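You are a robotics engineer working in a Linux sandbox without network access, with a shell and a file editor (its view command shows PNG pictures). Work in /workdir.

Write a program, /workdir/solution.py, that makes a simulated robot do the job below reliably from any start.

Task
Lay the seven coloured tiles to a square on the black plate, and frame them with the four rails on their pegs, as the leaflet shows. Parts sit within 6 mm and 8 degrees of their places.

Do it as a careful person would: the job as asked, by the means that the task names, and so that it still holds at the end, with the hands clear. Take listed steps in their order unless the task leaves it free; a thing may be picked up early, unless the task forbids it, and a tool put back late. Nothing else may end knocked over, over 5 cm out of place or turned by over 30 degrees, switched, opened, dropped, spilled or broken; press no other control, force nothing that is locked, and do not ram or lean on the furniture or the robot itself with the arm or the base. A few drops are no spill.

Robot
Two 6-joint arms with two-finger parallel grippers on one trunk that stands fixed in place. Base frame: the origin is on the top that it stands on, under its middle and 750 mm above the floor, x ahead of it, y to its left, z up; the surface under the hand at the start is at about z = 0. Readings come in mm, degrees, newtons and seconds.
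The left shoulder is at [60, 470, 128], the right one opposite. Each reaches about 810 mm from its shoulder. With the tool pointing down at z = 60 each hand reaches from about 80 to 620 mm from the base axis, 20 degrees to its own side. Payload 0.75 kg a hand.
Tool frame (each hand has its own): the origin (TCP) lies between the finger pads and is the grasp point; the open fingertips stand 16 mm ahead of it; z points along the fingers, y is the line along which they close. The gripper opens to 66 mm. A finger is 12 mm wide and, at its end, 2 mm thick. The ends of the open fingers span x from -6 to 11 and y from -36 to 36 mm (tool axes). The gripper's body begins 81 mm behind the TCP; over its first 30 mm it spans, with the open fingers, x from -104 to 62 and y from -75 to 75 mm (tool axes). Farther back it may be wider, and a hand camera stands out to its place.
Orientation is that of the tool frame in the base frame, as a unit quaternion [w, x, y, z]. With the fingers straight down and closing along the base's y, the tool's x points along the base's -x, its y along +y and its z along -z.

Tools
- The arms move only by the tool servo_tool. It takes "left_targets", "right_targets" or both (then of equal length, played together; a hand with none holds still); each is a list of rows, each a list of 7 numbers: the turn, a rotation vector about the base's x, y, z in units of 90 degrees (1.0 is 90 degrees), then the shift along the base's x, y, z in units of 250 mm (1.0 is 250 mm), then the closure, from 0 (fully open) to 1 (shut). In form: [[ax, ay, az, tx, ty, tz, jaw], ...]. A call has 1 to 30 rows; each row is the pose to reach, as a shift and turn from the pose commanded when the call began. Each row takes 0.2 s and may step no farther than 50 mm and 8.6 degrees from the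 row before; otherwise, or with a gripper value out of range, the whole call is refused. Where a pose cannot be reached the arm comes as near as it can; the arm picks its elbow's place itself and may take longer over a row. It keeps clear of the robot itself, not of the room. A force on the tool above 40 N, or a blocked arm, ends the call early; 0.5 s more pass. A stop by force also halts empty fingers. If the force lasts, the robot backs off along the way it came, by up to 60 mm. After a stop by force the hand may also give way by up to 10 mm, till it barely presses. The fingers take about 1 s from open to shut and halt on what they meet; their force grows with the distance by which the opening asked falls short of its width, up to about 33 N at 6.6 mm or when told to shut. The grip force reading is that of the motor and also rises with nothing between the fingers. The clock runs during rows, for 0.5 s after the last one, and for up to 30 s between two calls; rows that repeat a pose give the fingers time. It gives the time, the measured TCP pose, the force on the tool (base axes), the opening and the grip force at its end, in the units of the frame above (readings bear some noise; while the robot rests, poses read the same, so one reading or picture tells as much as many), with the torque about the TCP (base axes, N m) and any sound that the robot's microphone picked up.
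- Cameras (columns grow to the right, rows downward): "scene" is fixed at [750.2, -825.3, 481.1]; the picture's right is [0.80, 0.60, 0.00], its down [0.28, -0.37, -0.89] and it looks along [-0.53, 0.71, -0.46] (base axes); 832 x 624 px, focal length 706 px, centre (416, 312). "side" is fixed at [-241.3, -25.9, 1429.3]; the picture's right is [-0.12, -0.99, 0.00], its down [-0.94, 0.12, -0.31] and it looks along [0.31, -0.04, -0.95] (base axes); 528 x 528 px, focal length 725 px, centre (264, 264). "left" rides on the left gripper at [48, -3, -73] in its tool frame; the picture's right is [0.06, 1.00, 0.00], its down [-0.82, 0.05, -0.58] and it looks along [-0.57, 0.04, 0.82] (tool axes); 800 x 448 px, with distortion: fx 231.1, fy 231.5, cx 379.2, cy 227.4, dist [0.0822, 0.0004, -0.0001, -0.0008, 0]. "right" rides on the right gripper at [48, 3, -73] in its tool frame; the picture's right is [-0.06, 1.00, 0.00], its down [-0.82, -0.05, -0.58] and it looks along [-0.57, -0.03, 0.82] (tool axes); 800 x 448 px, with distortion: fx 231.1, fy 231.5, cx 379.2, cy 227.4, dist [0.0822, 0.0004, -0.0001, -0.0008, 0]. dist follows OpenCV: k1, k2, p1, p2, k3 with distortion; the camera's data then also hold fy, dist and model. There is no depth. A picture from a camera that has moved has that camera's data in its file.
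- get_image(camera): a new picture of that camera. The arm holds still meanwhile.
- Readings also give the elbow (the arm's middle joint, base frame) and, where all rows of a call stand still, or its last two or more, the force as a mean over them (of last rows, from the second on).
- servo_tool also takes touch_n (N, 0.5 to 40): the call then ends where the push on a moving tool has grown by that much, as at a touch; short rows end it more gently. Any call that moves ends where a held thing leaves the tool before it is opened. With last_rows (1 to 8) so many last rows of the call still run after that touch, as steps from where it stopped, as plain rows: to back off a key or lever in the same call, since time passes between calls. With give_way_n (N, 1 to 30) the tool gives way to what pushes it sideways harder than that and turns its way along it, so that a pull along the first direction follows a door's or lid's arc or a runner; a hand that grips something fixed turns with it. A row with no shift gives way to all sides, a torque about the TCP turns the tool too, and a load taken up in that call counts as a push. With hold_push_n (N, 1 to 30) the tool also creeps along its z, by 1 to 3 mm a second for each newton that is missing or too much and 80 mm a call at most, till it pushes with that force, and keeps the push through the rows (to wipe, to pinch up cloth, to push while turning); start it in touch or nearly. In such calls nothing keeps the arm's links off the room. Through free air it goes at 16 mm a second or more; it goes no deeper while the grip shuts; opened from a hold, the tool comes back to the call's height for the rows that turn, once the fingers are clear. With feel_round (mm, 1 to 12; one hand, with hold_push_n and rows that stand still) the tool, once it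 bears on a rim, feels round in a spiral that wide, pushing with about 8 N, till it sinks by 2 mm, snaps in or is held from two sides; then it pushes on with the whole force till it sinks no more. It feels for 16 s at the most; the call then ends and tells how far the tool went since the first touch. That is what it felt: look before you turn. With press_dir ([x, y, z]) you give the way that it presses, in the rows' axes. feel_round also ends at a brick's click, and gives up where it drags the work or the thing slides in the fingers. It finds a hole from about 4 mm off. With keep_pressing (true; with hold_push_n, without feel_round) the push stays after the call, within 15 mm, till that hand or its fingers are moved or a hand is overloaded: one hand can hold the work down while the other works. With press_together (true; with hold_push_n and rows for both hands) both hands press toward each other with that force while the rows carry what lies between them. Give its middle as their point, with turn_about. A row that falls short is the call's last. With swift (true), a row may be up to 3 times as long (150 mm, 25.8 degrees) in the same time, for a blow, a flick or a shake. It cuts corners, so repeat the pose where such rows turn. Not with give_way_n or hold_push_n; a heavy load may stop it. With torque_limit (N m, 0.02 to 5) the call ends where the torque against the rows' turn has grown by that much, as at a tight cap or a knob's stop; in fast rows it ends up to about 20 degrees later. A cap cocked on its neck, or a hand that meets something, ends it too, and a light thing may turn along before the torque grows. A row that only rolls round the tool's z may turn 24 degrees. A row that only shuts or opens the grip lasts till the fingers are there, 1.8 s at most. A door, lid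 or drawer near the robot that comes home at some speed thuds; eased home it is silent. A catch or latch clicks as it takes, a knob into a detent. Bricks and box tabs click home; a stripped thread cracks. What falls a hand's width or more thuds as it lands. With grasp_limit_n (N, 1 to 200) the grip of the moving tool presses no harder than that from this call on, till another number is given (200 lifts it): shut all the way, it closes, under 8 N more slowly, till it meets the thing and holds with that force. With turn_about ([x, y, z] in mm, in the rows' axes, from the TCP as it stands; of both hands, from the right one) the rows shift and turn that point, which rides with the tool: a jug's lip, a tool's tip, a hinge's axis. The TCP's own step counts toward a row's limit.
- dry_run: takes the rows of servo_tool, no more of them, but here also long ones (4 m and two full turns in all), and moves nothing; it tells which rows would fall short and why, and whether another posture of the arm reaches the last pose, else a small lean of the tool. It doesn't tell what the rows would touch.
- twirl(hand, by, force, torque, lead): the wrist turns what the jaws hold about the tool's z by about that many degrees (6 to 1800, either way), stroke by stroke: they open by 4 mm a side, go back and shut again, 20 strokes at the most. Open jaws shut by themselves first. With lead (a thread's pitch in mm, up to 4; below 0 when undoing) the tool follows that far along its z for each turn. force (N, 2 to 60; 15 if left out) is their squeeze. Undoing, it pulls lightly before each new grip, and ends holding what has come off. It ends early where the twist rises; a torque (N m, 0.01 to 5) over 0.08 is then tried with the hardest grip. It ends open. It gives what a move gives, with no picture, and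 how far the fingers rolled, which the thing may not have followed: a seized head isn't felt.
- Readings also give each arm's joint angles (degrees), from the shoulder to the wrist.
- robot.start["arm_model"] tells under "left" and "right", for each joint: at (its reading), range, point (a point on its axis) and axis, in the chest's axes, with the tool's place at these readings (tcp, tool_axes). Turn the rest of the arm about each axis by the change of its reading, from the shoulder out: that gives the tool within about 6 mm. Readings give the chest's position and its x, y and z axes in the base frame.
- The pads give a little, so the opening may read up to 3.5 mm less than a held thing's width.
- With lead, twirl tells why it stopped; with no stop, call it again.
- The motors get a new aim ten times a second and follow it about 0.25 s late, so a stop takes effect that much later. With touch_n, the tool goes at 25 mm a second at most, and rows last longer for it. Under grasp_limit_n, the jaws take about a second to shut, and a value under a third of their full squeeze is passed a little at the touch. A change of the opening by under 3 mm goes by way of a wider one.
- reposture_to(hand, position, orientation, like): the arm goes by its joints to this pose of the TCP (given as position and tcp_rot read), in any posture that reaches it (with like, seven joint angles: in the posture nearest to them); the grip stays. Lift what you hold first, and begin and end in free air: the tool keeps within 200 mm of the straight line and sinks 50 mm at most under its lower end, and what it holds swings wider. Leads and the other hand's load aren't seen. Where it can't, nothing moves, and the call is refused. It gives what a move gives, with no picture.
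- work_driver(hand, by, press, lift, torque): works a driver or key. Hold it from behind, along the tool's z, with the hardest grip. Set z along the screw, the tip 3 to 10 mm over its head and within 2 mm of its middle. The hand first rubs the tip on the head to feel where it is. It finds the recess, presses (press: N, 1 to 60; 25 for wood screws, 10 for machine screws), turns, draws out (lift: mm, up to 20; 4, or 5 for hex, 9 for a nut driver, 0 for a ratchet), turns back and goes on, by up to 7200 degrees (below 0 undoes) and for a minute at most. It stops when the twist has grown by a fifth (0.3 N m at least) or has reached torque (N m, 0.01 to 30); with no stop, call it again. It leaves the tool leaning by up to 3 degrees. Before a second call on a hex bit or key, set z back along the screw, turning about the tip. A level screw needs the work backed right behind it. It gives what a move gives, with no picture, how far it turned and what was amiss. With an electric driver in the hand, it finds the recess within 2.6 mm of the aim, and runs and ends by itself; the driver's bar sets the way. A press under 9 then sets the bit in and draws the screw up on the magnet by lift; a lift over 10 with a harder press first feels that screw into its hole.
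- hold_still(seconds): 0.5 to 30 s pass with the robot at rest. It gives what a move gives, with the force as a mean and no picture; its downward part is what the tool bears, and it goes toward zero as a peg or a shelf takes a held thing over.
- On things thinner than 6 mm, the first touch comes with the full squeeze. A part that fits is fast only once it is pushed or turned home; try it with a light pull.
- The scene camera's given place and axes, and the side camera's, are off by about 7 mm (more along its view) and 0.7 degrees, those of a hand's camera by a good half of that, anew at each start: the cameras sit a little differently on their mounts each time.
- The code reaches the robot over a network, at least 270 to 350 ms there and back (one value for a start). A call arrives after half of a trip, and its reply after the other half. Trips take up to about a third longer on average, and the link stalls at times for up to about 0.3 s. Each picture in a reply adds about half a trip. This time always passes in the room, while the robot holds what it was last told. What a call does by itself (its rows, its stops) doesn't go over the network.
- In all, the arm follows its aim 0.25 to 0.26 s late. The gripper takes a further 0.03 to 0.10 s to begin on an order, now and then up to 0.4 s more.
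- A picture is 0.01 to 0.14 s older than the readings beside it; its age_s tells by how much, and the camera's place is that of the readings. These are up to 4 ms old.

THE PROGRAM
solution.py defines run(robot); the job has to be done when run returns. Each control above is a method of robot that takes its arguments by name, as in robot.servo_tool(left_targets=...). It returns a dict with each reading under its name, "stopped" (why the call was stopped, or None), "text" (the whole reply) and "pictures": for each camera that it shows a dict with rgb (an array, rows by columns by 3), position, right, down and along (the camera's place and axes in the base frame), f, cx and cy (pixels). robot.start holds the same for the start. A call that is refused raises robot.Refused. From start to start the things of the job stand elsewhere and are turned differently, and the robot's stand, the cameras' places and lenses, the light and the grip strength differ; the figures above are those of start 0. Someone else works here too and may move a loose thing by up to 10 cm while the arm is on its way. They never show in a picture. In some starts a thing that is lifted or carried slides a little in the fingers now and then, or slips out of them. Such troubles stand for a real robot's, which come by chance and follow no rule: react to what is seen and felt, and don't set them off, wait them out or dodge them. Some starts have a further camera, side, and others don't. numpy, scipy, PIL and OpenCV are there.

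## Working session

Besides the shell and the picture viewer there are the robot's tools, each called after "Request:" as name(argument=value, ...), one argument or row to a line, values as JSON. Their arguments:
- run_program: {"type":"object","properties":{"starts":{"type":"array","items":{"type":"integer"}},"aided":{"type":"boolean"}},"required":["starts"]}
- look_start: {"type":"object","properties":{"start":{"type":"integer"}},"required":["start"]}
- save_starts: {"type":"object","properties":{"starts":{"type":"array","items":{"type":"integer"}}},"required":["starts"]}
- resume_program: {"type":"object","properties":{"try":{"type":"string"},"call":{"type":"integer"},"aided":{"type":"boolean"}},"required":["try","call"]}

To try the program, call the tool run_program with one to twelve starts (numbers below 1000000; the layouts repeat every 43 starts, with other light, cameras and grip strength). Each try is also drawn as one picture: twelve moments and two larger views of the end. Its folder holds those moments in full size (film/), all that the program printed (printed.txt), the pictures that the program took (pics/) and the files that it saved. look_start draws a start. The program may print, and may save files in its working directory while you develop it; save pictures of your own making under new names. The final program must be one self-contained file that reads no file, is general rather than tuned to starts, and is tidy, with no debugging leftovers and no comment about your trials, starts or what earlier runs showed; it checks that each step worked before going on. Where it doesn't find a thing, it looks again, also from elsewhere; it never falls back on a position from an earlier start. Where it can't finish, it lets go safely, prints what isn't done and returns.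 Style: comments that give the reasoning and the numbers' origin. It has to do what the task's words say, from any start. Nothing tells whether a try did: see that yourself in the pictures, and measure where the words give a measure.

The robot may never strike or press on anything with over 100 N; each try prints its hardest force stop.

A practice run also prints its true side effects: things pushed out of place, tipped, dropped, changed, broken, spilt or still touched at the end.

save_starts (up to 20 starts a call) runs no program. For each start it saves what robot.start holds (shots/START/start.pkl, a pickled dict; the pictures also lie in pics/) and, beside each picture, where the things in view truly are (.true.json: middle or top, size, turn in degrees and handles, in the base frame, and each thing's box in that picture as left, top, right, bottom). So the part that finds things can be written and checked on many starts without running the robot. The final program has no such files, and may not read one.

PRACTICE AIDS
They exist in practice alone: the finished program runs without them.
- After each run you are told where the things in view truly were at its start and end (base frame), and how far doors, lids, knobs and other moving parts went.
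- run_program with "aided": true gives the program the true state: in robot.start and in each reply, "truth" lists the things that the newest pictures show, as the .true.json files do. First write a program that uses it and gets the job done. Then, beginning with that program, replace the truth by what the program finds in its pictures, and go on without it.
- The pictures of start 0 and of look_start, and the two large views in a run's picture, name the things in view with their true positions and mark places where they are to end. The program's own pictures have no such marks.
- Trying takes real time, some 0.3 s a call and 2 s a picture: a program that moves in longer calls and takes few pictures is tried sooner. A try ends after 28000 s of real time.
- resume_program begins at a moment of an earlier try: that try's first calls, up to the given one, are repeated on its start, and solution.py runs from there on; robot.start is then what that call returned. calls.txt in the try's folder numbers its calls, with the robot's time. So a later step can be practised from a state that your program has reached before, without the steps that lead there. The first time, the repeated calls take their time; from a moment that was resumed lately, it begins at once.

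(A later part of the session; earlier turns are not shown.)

View /workdir/v/side0.png

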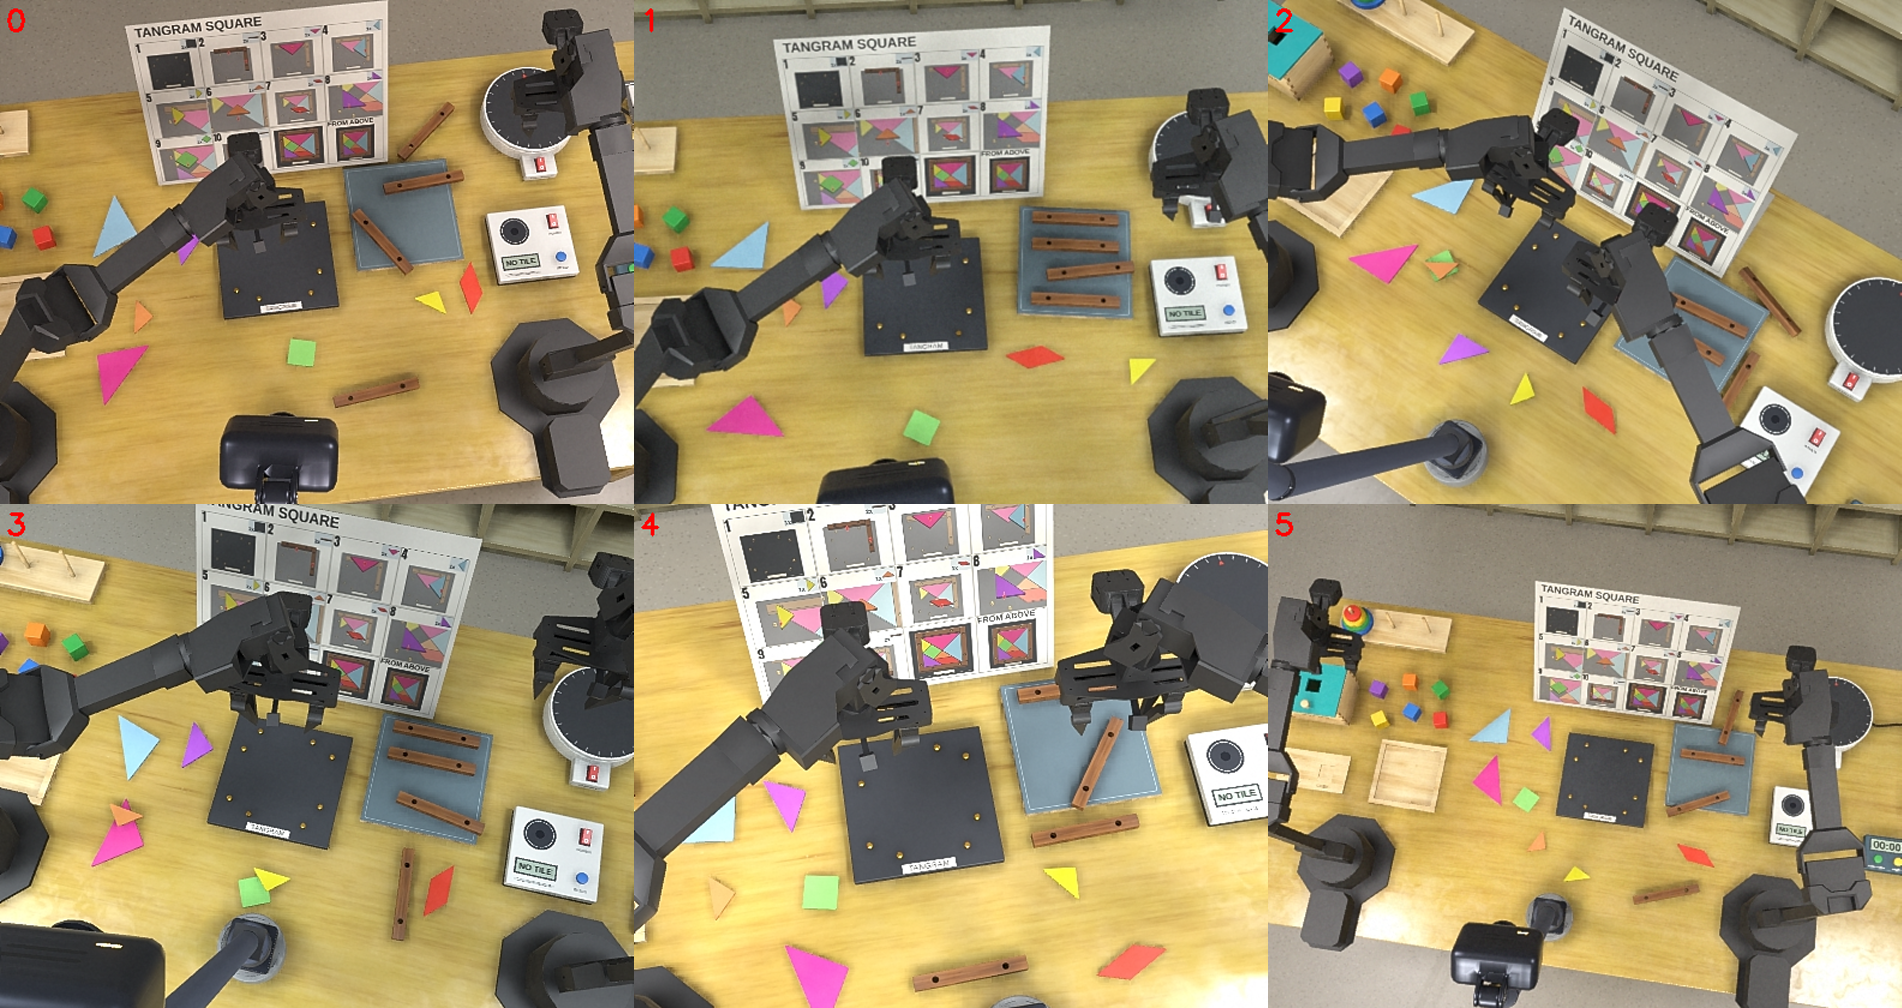

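View /workdir/v/leaf0s.png

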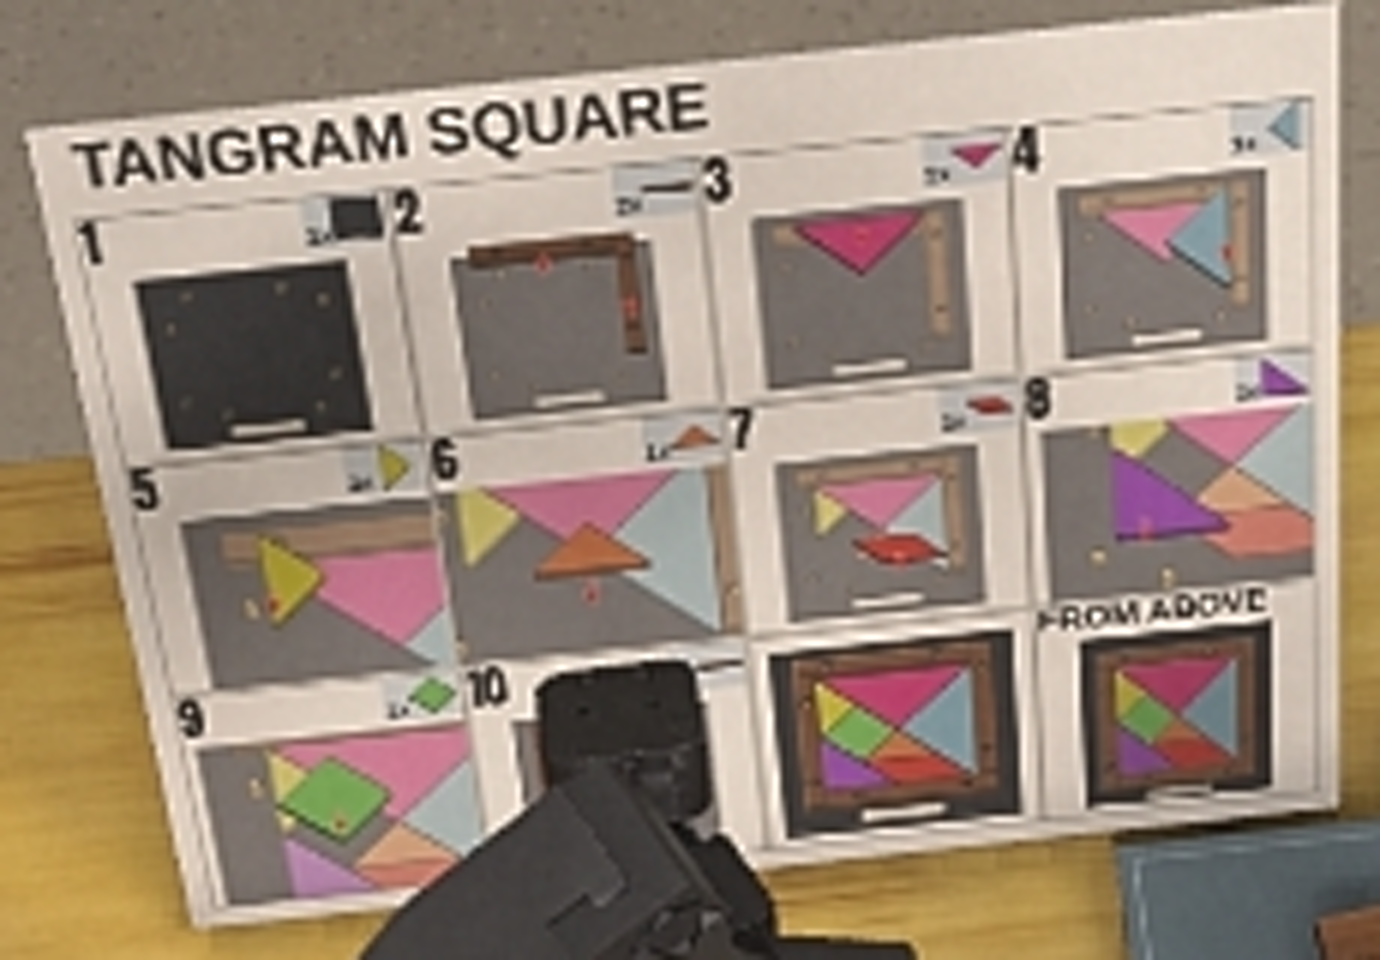

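View /workdir/v/side6.png

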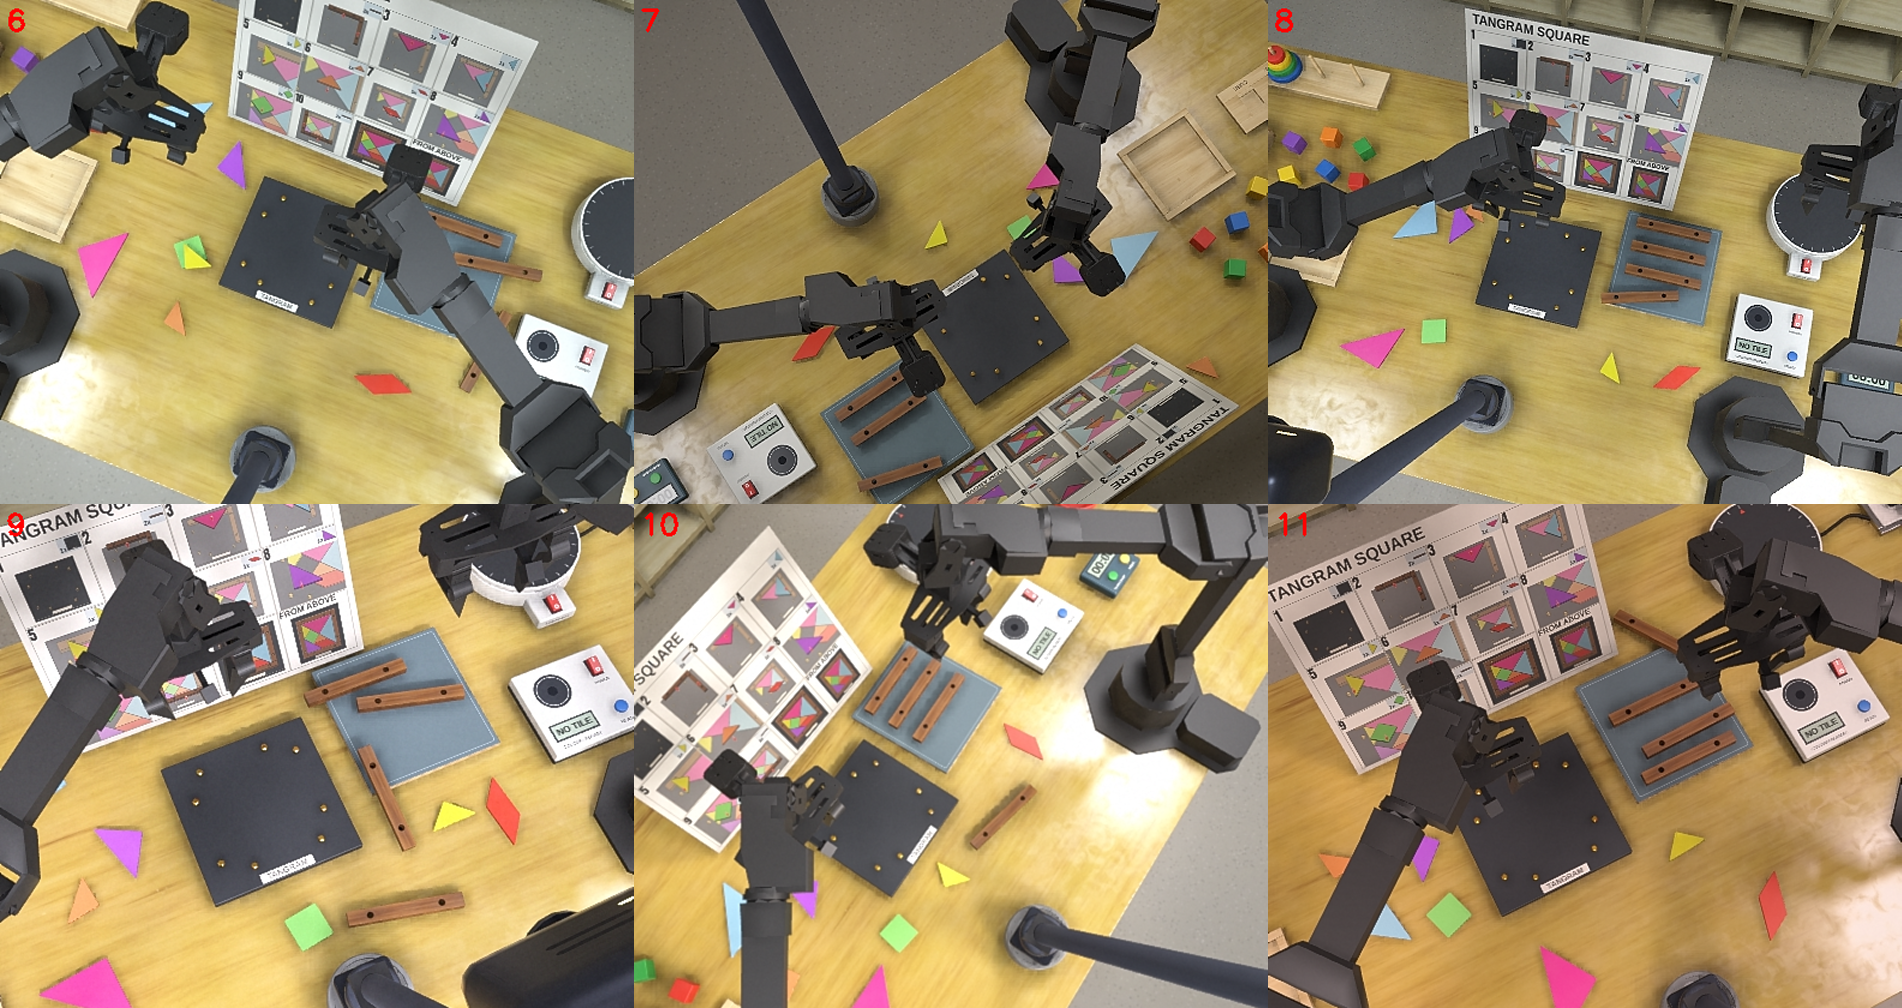

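View /workdir/v/side12.png

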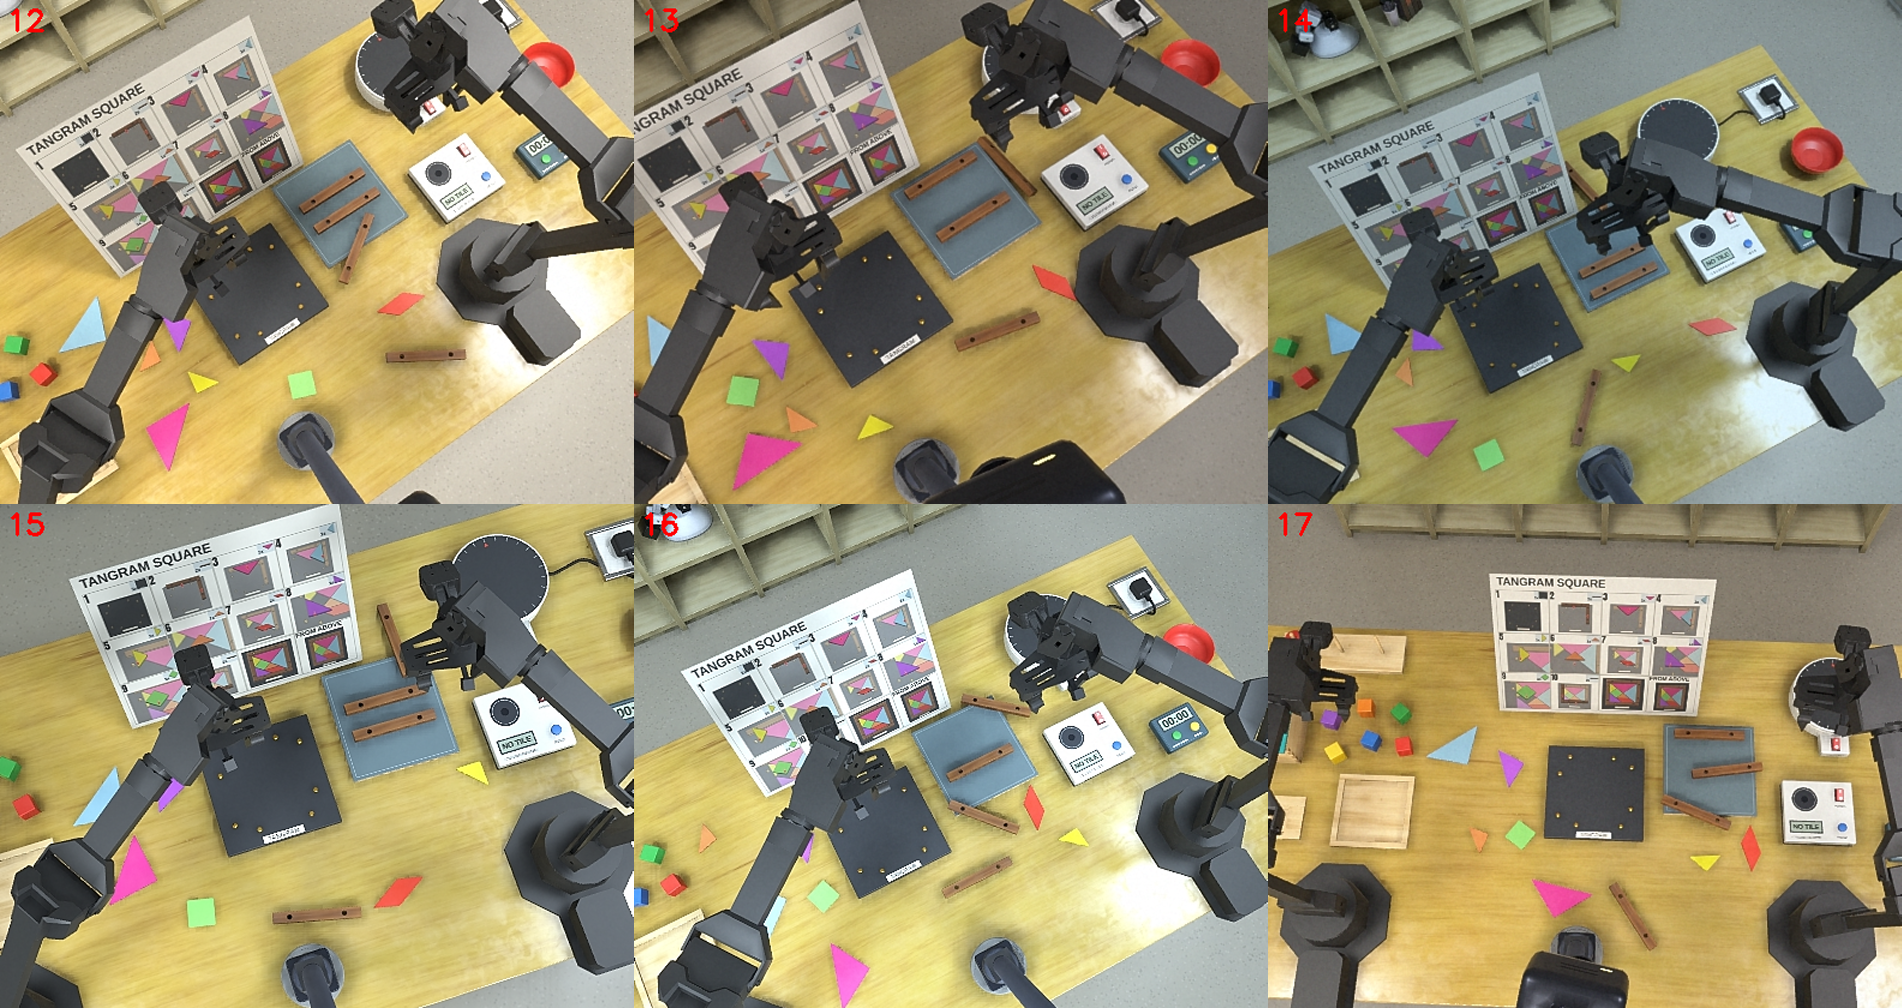

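View /workdir/v/side18.png

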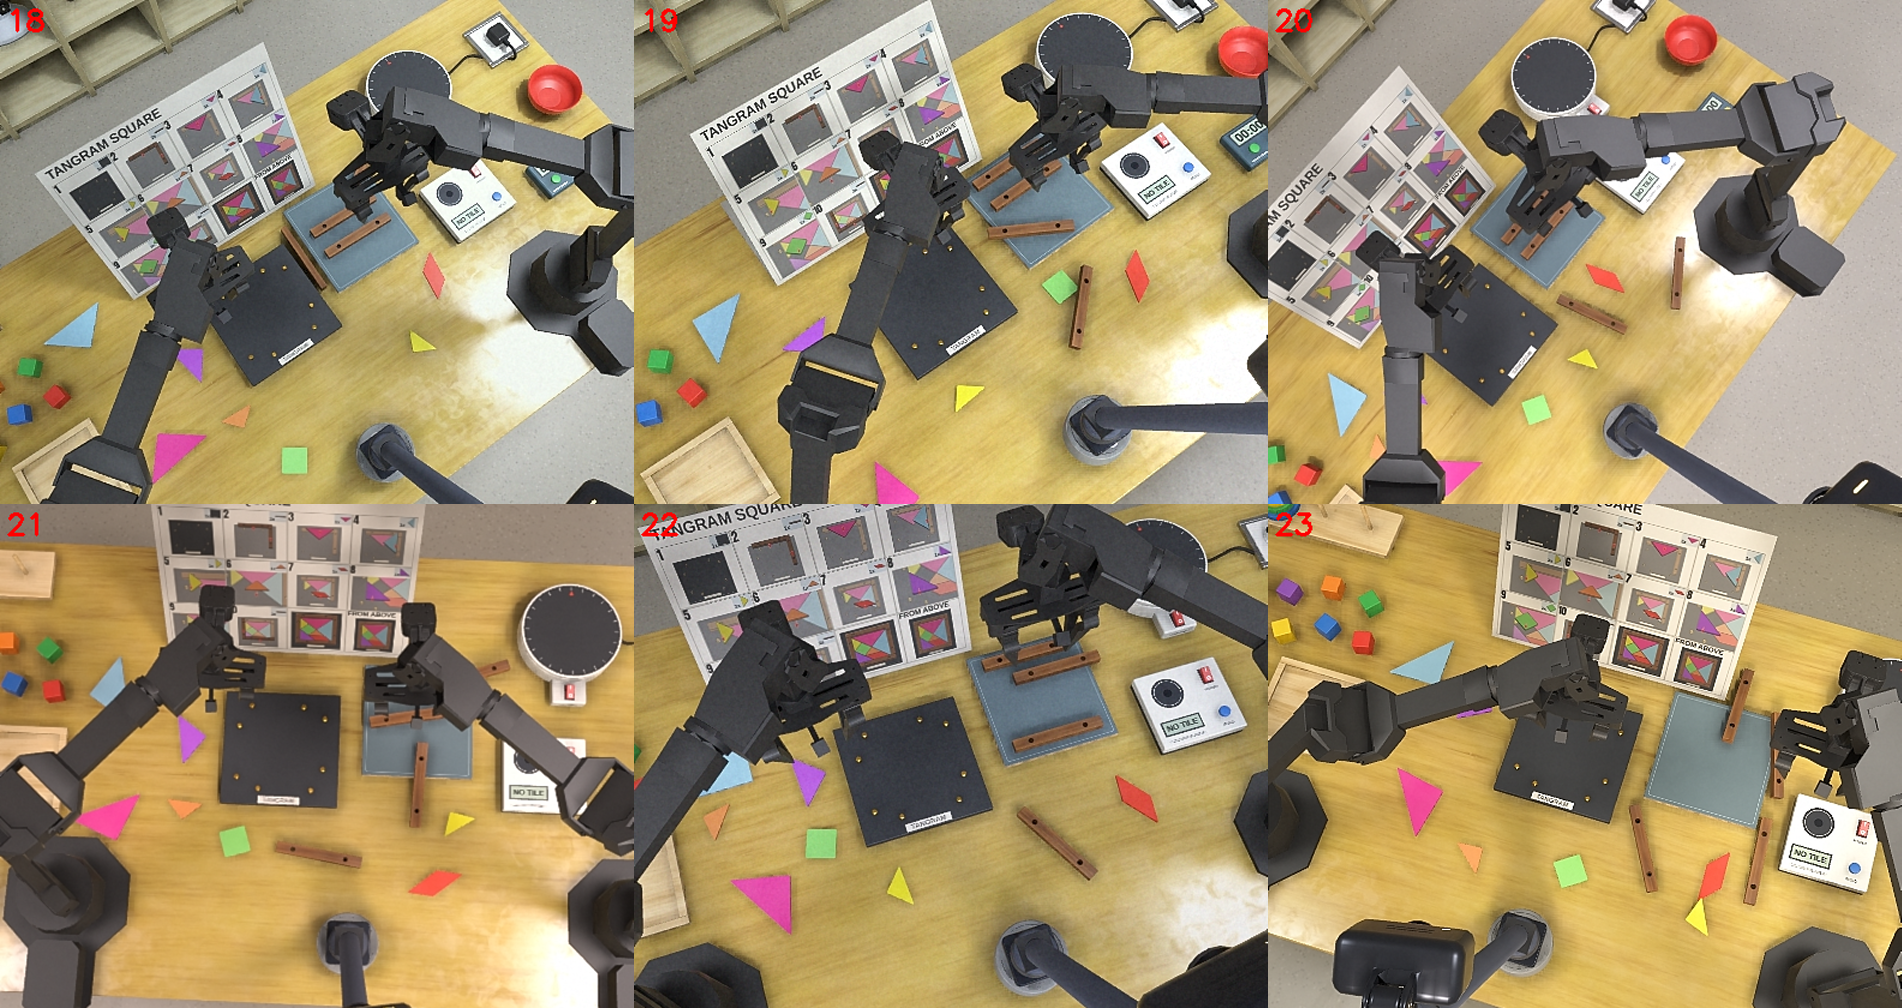

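View /workdir/v/side24.png

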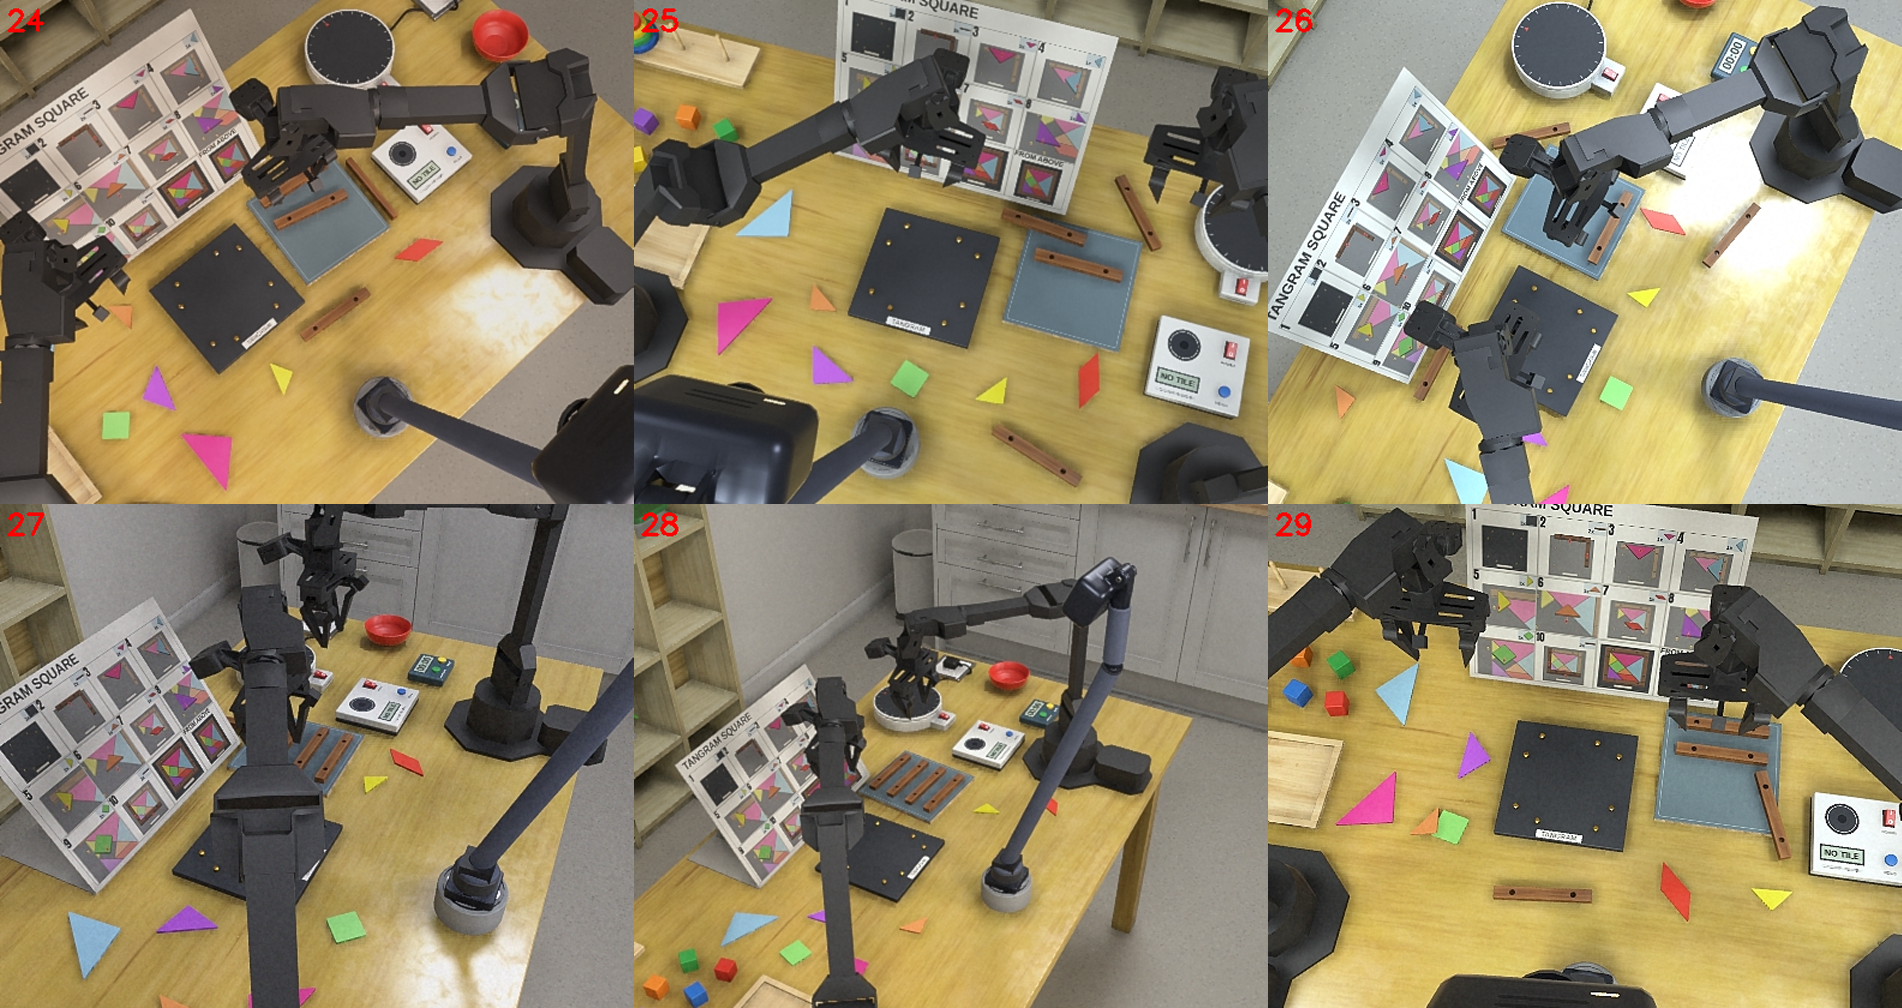

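View /workdir/v/side30.png

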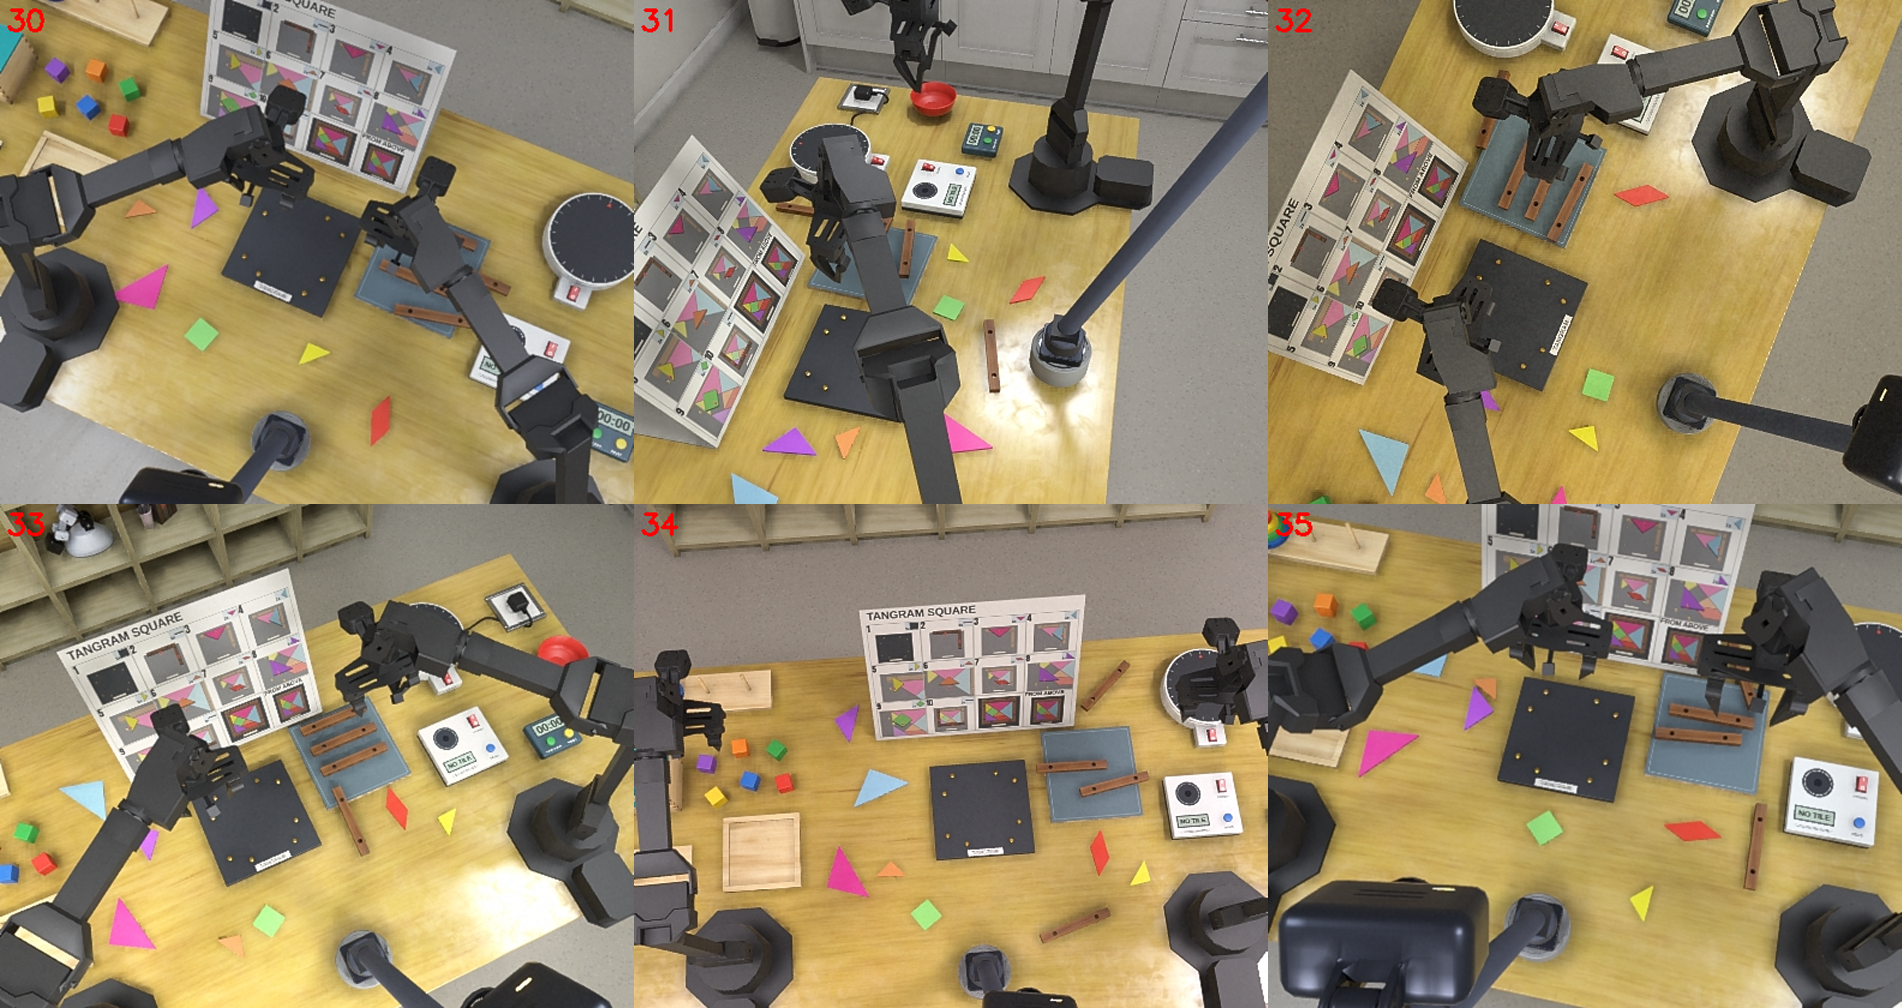

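View /workdir/v/side36.png

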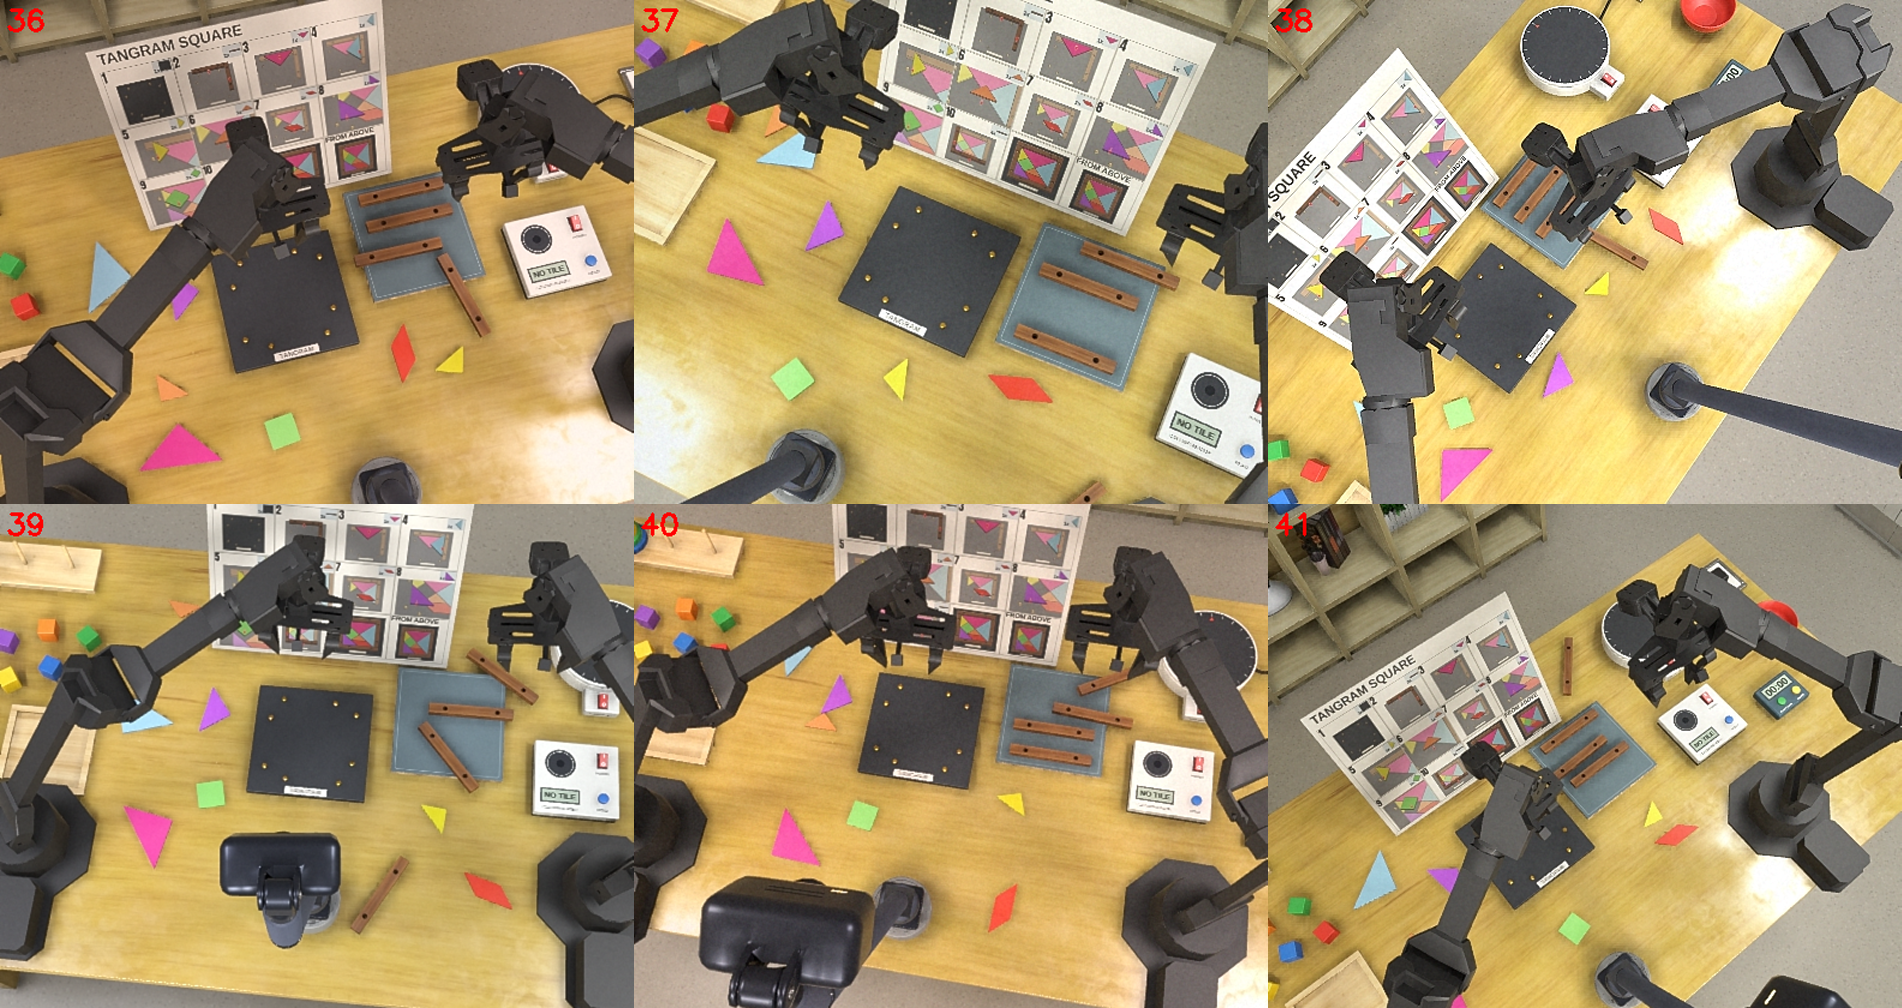

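```bash
cd /workdir; python3 - <<'E'
import json,os
for s in range(43):
    t=json.load(open(f'shots/{s}/pics/000_scene.true.json'))['things']
    for x in t:
        if x.get('tilt'): print(s,x['name'],x['centre'],x['yaw'],x['tilt'],x['foot_top_z'], {k:v for k,v in x.items() if k not in('name','centre','yaw','tilt','foot_top_z','box','size')})
names={}
for s in range(43):
  for c in ('scene','side','left','right'):
    for x in json.load(open(f'shots/{s}/pics/000_{c}.true.json'))['things']:
        names.setdefault(x['name'],set()).add(tuple(x.get('size',[])))
print(names)
E
cat > solution.py <<'E'
import time, numpy as np, pickle
def run(robot):
    print([a for a in dir(robot) if not a.startswith('_')])
    log=[]
    def go(n,row):
        t=time.time()
        rows=[[v*(i+1)/n for v in row[:6]]+[row[6]] for i in range(n)]
        r=robot.servo_tool(left_targets=rows)
        print('servo',time.time()-t,list(r.get('pictures',{})),r['text'].replace('\n',' | '))
        log.append(r)
        return r
    def pic(c):
        t=time.time()
        r=robot.get_image(camera=c)
        print('pic',time.time()-t,list(r),list(r.get('pictures',{})),r['clock'])
        log.append(r)
    go(4,[0,0,0,0.15,-0.1,-0.3,0])
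    pic('left')
    go(4,[0,0,0,0,0,-0.25,0])
    pic('left')
    go(4,[0,0,0,0,0,0,0.35])
    pic('left')
    go(4,[0,0,0,0,0,0,0.72])
    pic('left')
    go(4,[0,0,0,0,0,0,1])
    pic('left')
    pic('scene')
    t=time.time()
    r=robot.dry_run(left_targets=[[0,0,0,0.5,-0.5,0,0]])
    print(time.time()-t,r)
    pickle.dump(log,open('log.pkl','wb'))
E
```

```text
2 frame rail [504.0, -291.0, 10.0] 69.0 36 [0.0, 20.0] {}
3 small triangle tile [121.0, 0.0, 6.0] 127.0 8 [0.0, 12.0] {}
5 frame rail [520.0, -343.0, 13.0] -13.0 6 [0.0, 26.0] {}
9 frame rail [227.0, -129.0, 14.0] 0.0 7 [0.0, 29.0] {}
11 frame rail [506.0, -212.0, 14.0] -151.0 7 [0.0, 28.0] {}
13 frame rail [366.0, -420.0, 10.0] -176.0 39 [0.0, 21.0] {}
14 frame rail [547.0, -236.0, 12.0] 10.0 4 [0.0, 23.0] {}
15 frame rail [514.0, -314.0, 13.0] -1.0 6 [0.0, 27.0] {}
16 frame rail [262.0, -113.0, 13.0] 42.0 7 [0.0, 26.0] {}
18 frame rail [383.0, -91.0, 9.0] 178.0 90 [0.0, 18.0] {}
18 frame rail [478.0, -303.0, 16.0] -55.0 9 [0.0, 32.0] {}
19 frame rail [177.0, -114.0, 9.0] -46.0 21 [0.0, 18.0] {}
21 frame rail [275.0, -113.0, 14.0] -3.0 7 [0.0, 29.0] {}
23 frame rail [423.0, -308.0, 15.0] -166.0 21 [0.0, 31.0] {}
23 frame rail [492.0, -224.0, 16.0] -2.0 8 [0.0, 32.0] {}
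23 small triangle tile [125.0, -262.0, 5.0] 64.0 7 [-1.0, 11.0] {}
24 frame rail [316.0, -263.0, 9.0] -5.0 90 [0.0, 18.0] {}
27 frame rail [552.0, -257.0, 11.0] -179.0 4 [0.0, 23.0] {}
29 small triangle tile [236.0, 284.0, 5.0] 94.0 9 [-2.0, 12.0] {}
32 frame rail [502.0, -343.0, 12.0] -83.0 21 [0.0, 24.0] {}
33 frame rail [250.0, -96.0, 12.0] 178.0 5 [0.0, 25.0] {}
35 frame rail [508.0, -252.0, 14.0] -159.0 6 [0.0, 28.0] {}
36 frame rail [266.0, -207.0, 14.0] 13.0 6 [0.0, 27.0] {}
38 frame rail [245.0, -153.0, 12.0] -173.0 5 [0.0, 24.0] {}
40 frame rail [484.0, -306.0, 16.0] 123.0 9 [0.0, 32.0] {}
42 frame rail [465.0, 5.0, 11.0] 99.0 4 [0.0, 22.0] {}
{'frame rail': {(146.0, 18.0, 12.0)}, 'large triangle tile': {(89.0, 98.0, 5.0)}, 'small triangle tile': {(44.0, 49.0, 5.0), (49.0, 44.0, 5.0)}, 'parallelogram tile': {(35.0, 97.0, 5.0)}, 'medium triangle tile': {(49.0, 88.0, 5.0)}, 'square tile': {(45.0, 45.0, 5.0)}, 'frame plate': {(200.0, 200.0, 22.0)}, 'colour reader switch': {()}, 'turntable switch': {()}, 'read button': {()}, 'colour reader': {(140.0, 130.0, 28.0)}, 'tangram leaflet': {(420.0, 193.0, 265.0)}, 'rail board': {(190.0, 200.0, 10.0)}, 'wooden cube': {(30.0, 30.0, 30.0)}, 'posting box lid': {()}, 'posting box': {(130.0, 110.0, 80.0)}}
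```

Request:
run_program(
  starts=[0],
  aided=true,
)

```text
start 0: the program crashed; ended at 2 s after 2 calls; force stops 0; side effects: none; picture: runs/005_start0/film.png
truly, at the start (base frame, mm): frame rail middle [71.0, -167.0, 6.0], turned 96.0 degrees; frame rail middle [337.0, -215.0, 16.0], turned -147.0 degrees; frame rail middle [443.0, -306.0, 16.0], turned 94.0 degrees; frame rail middle [551.0, -330.0, 6.0], turned 132.0 degrees; large triangle tile middle [153.0, 252.0, 3.0], turned 89.0 degrees; large triangle tile middle [432.0, 269.0, 3.0], turned -72.0 degrees; small triangle tile middle [215.0, -282.0, 3.0], turned -86.0 degrees; small triangle tile middle [256.0, 225.0, 3.0], turned 123.0 degrees; parallelogram tile middle [238.0, -359.0, 3.0], turned -87.0 degrees; medium triangle tile middle [383.0, 126.0, 3.0], turned -90.0 degrees; square tile middle [156.0, -51.0, 3.0], turned 166.0 degrees; frame plate middle [330.0, -25.0, 11.0], turned -90.0 degrees; colour reader switch middle [335.0, -517.0, 33.0], turned to -12.0 degrees (shut -12.0, open 12.0); turntable switch middle [449.0, -520.0, 27.0], turned to -12.0 degrees (shut -12.0, open 12.0); read button middle [266.0, -517.0, 34.0], slid to -0.0 (shut 0.0, open 3.0); colour reader middle [300.0, -475.0, 14.0], turned -90.0 degrees
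truly, at the end (base frame, mm): frame rail middle [71.0, -167.0, 6.0], turned 96.0 degrees; frame rail middle [337.0, -215.0, 16.0], turned -147.0 degrees; frame rail middle [443.0, -306.0, 16.0], turned 94.0 degrees; frame rail middle [551.0, -330.0, 6.0], turned 132.0 degrees; large triangle tile middle [153.0, 252.0, 3.0], turned 89.0 degrees; large triangle tile middle [432.0, 269.0, 3.0], turned -72.0 degrees; small triangle tile middle [215.0, -282.0, 3.0], turned -86.0 degrees; small triangle tile middle [256.0, 225.0, 3.0], turned 123.0 degrees; parallelogram tile middle [238.0, -359.0, 3.0], turned -87.0 degrees; medium triangle tile middle [383.0, 126.0, 3.0], turned -90.0 degrees; square tile middle [156.0, -51.0, 3.0], turned 166.0 degrees; frame plate middle [330.0, -25.0, 11.0], turned -90.0 degrees; tangram leaflet middle [595.0, -40.0, 133.0], turned -90.0 degrees; rail board middle [390.0, -260.0, 5.0], turned -90.0 degrees; colour reader switch middle [335.0, -517.0, 33.0], turned to -12.0 degrees (shut -12.0, open 12.0); read button middle [266.0, -517.0, 34.0], slid to -0.0 (shut 0.0, open 3.0)
truly, parts that move: colour reader switch turns from -12 (shut) to 12 (open) degrees: -12 at the start, -12 to -12 on the way, -12 at the end; turntable switch turns from -12 (shut) to 12 (open) degrees: -12 at the start, -12 to -12 on the way, -12 at the end; read button slides from 0 (shut) to 3 (open) mm: -0 at the start, -0 to -0 on the way, -0 at the end
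['Refused', 'start']
servo 0.63946533203125 [] clock: 1.5 | left_position: [322.9, -22.8, 137.6] | left_tcp_rot: [-0.006, 0.003, 1.0, 0.01] | left_wrist_force: [-7.1, 11.9, -3.3] | left_moment: [0.15, 0.15, -0.01] | left_finger_gap: 65.9 | left_grip_force: 0.0 | left_joint angles: [61.9, 51.2, 0.0, 25.7, 0.1, 104.5, 61.5] | left_elbow: [188.1, 231.0, 269.8] | right_position: [368.6, -449.8, 309.1] | right_tcp_rot: [-0.008, -0.001, 1.0, 0.0] | right_wrist_force: [-3.7, -1.2, -3.5] | right_moment: [0.05, -0.19, 0.05] | right_finger_gap: 65.9 | right_grip_force: 0.1 | right_joint angles: [3.7, -7.1, 0.0, 82.5, 0.1, 105.5, 3.6] | right_elbow: [81.9, -469.2, 433.2] | left joints allow a turn about the tool's z of: [230.0, -110.0] | chest position: [-0.1, 0.1, 128.0] | chest axes: [[1.0, 0.0, 0.0], [0.0, 1.0, 0.0], [0.0, 0.0, 1.0]]
Traceback (most recent call last):
  File "solution.py", line 18, in run
    pic('left')
    ~~~^^^^^^^^
  File "solution.py", line 15, in pic
    print('pic',time.time()-t,list(r),list(r.get('pictures',{})),r['clock'])
                                                                 ~^^^^^^^^^
KeyError: 'clock'
```

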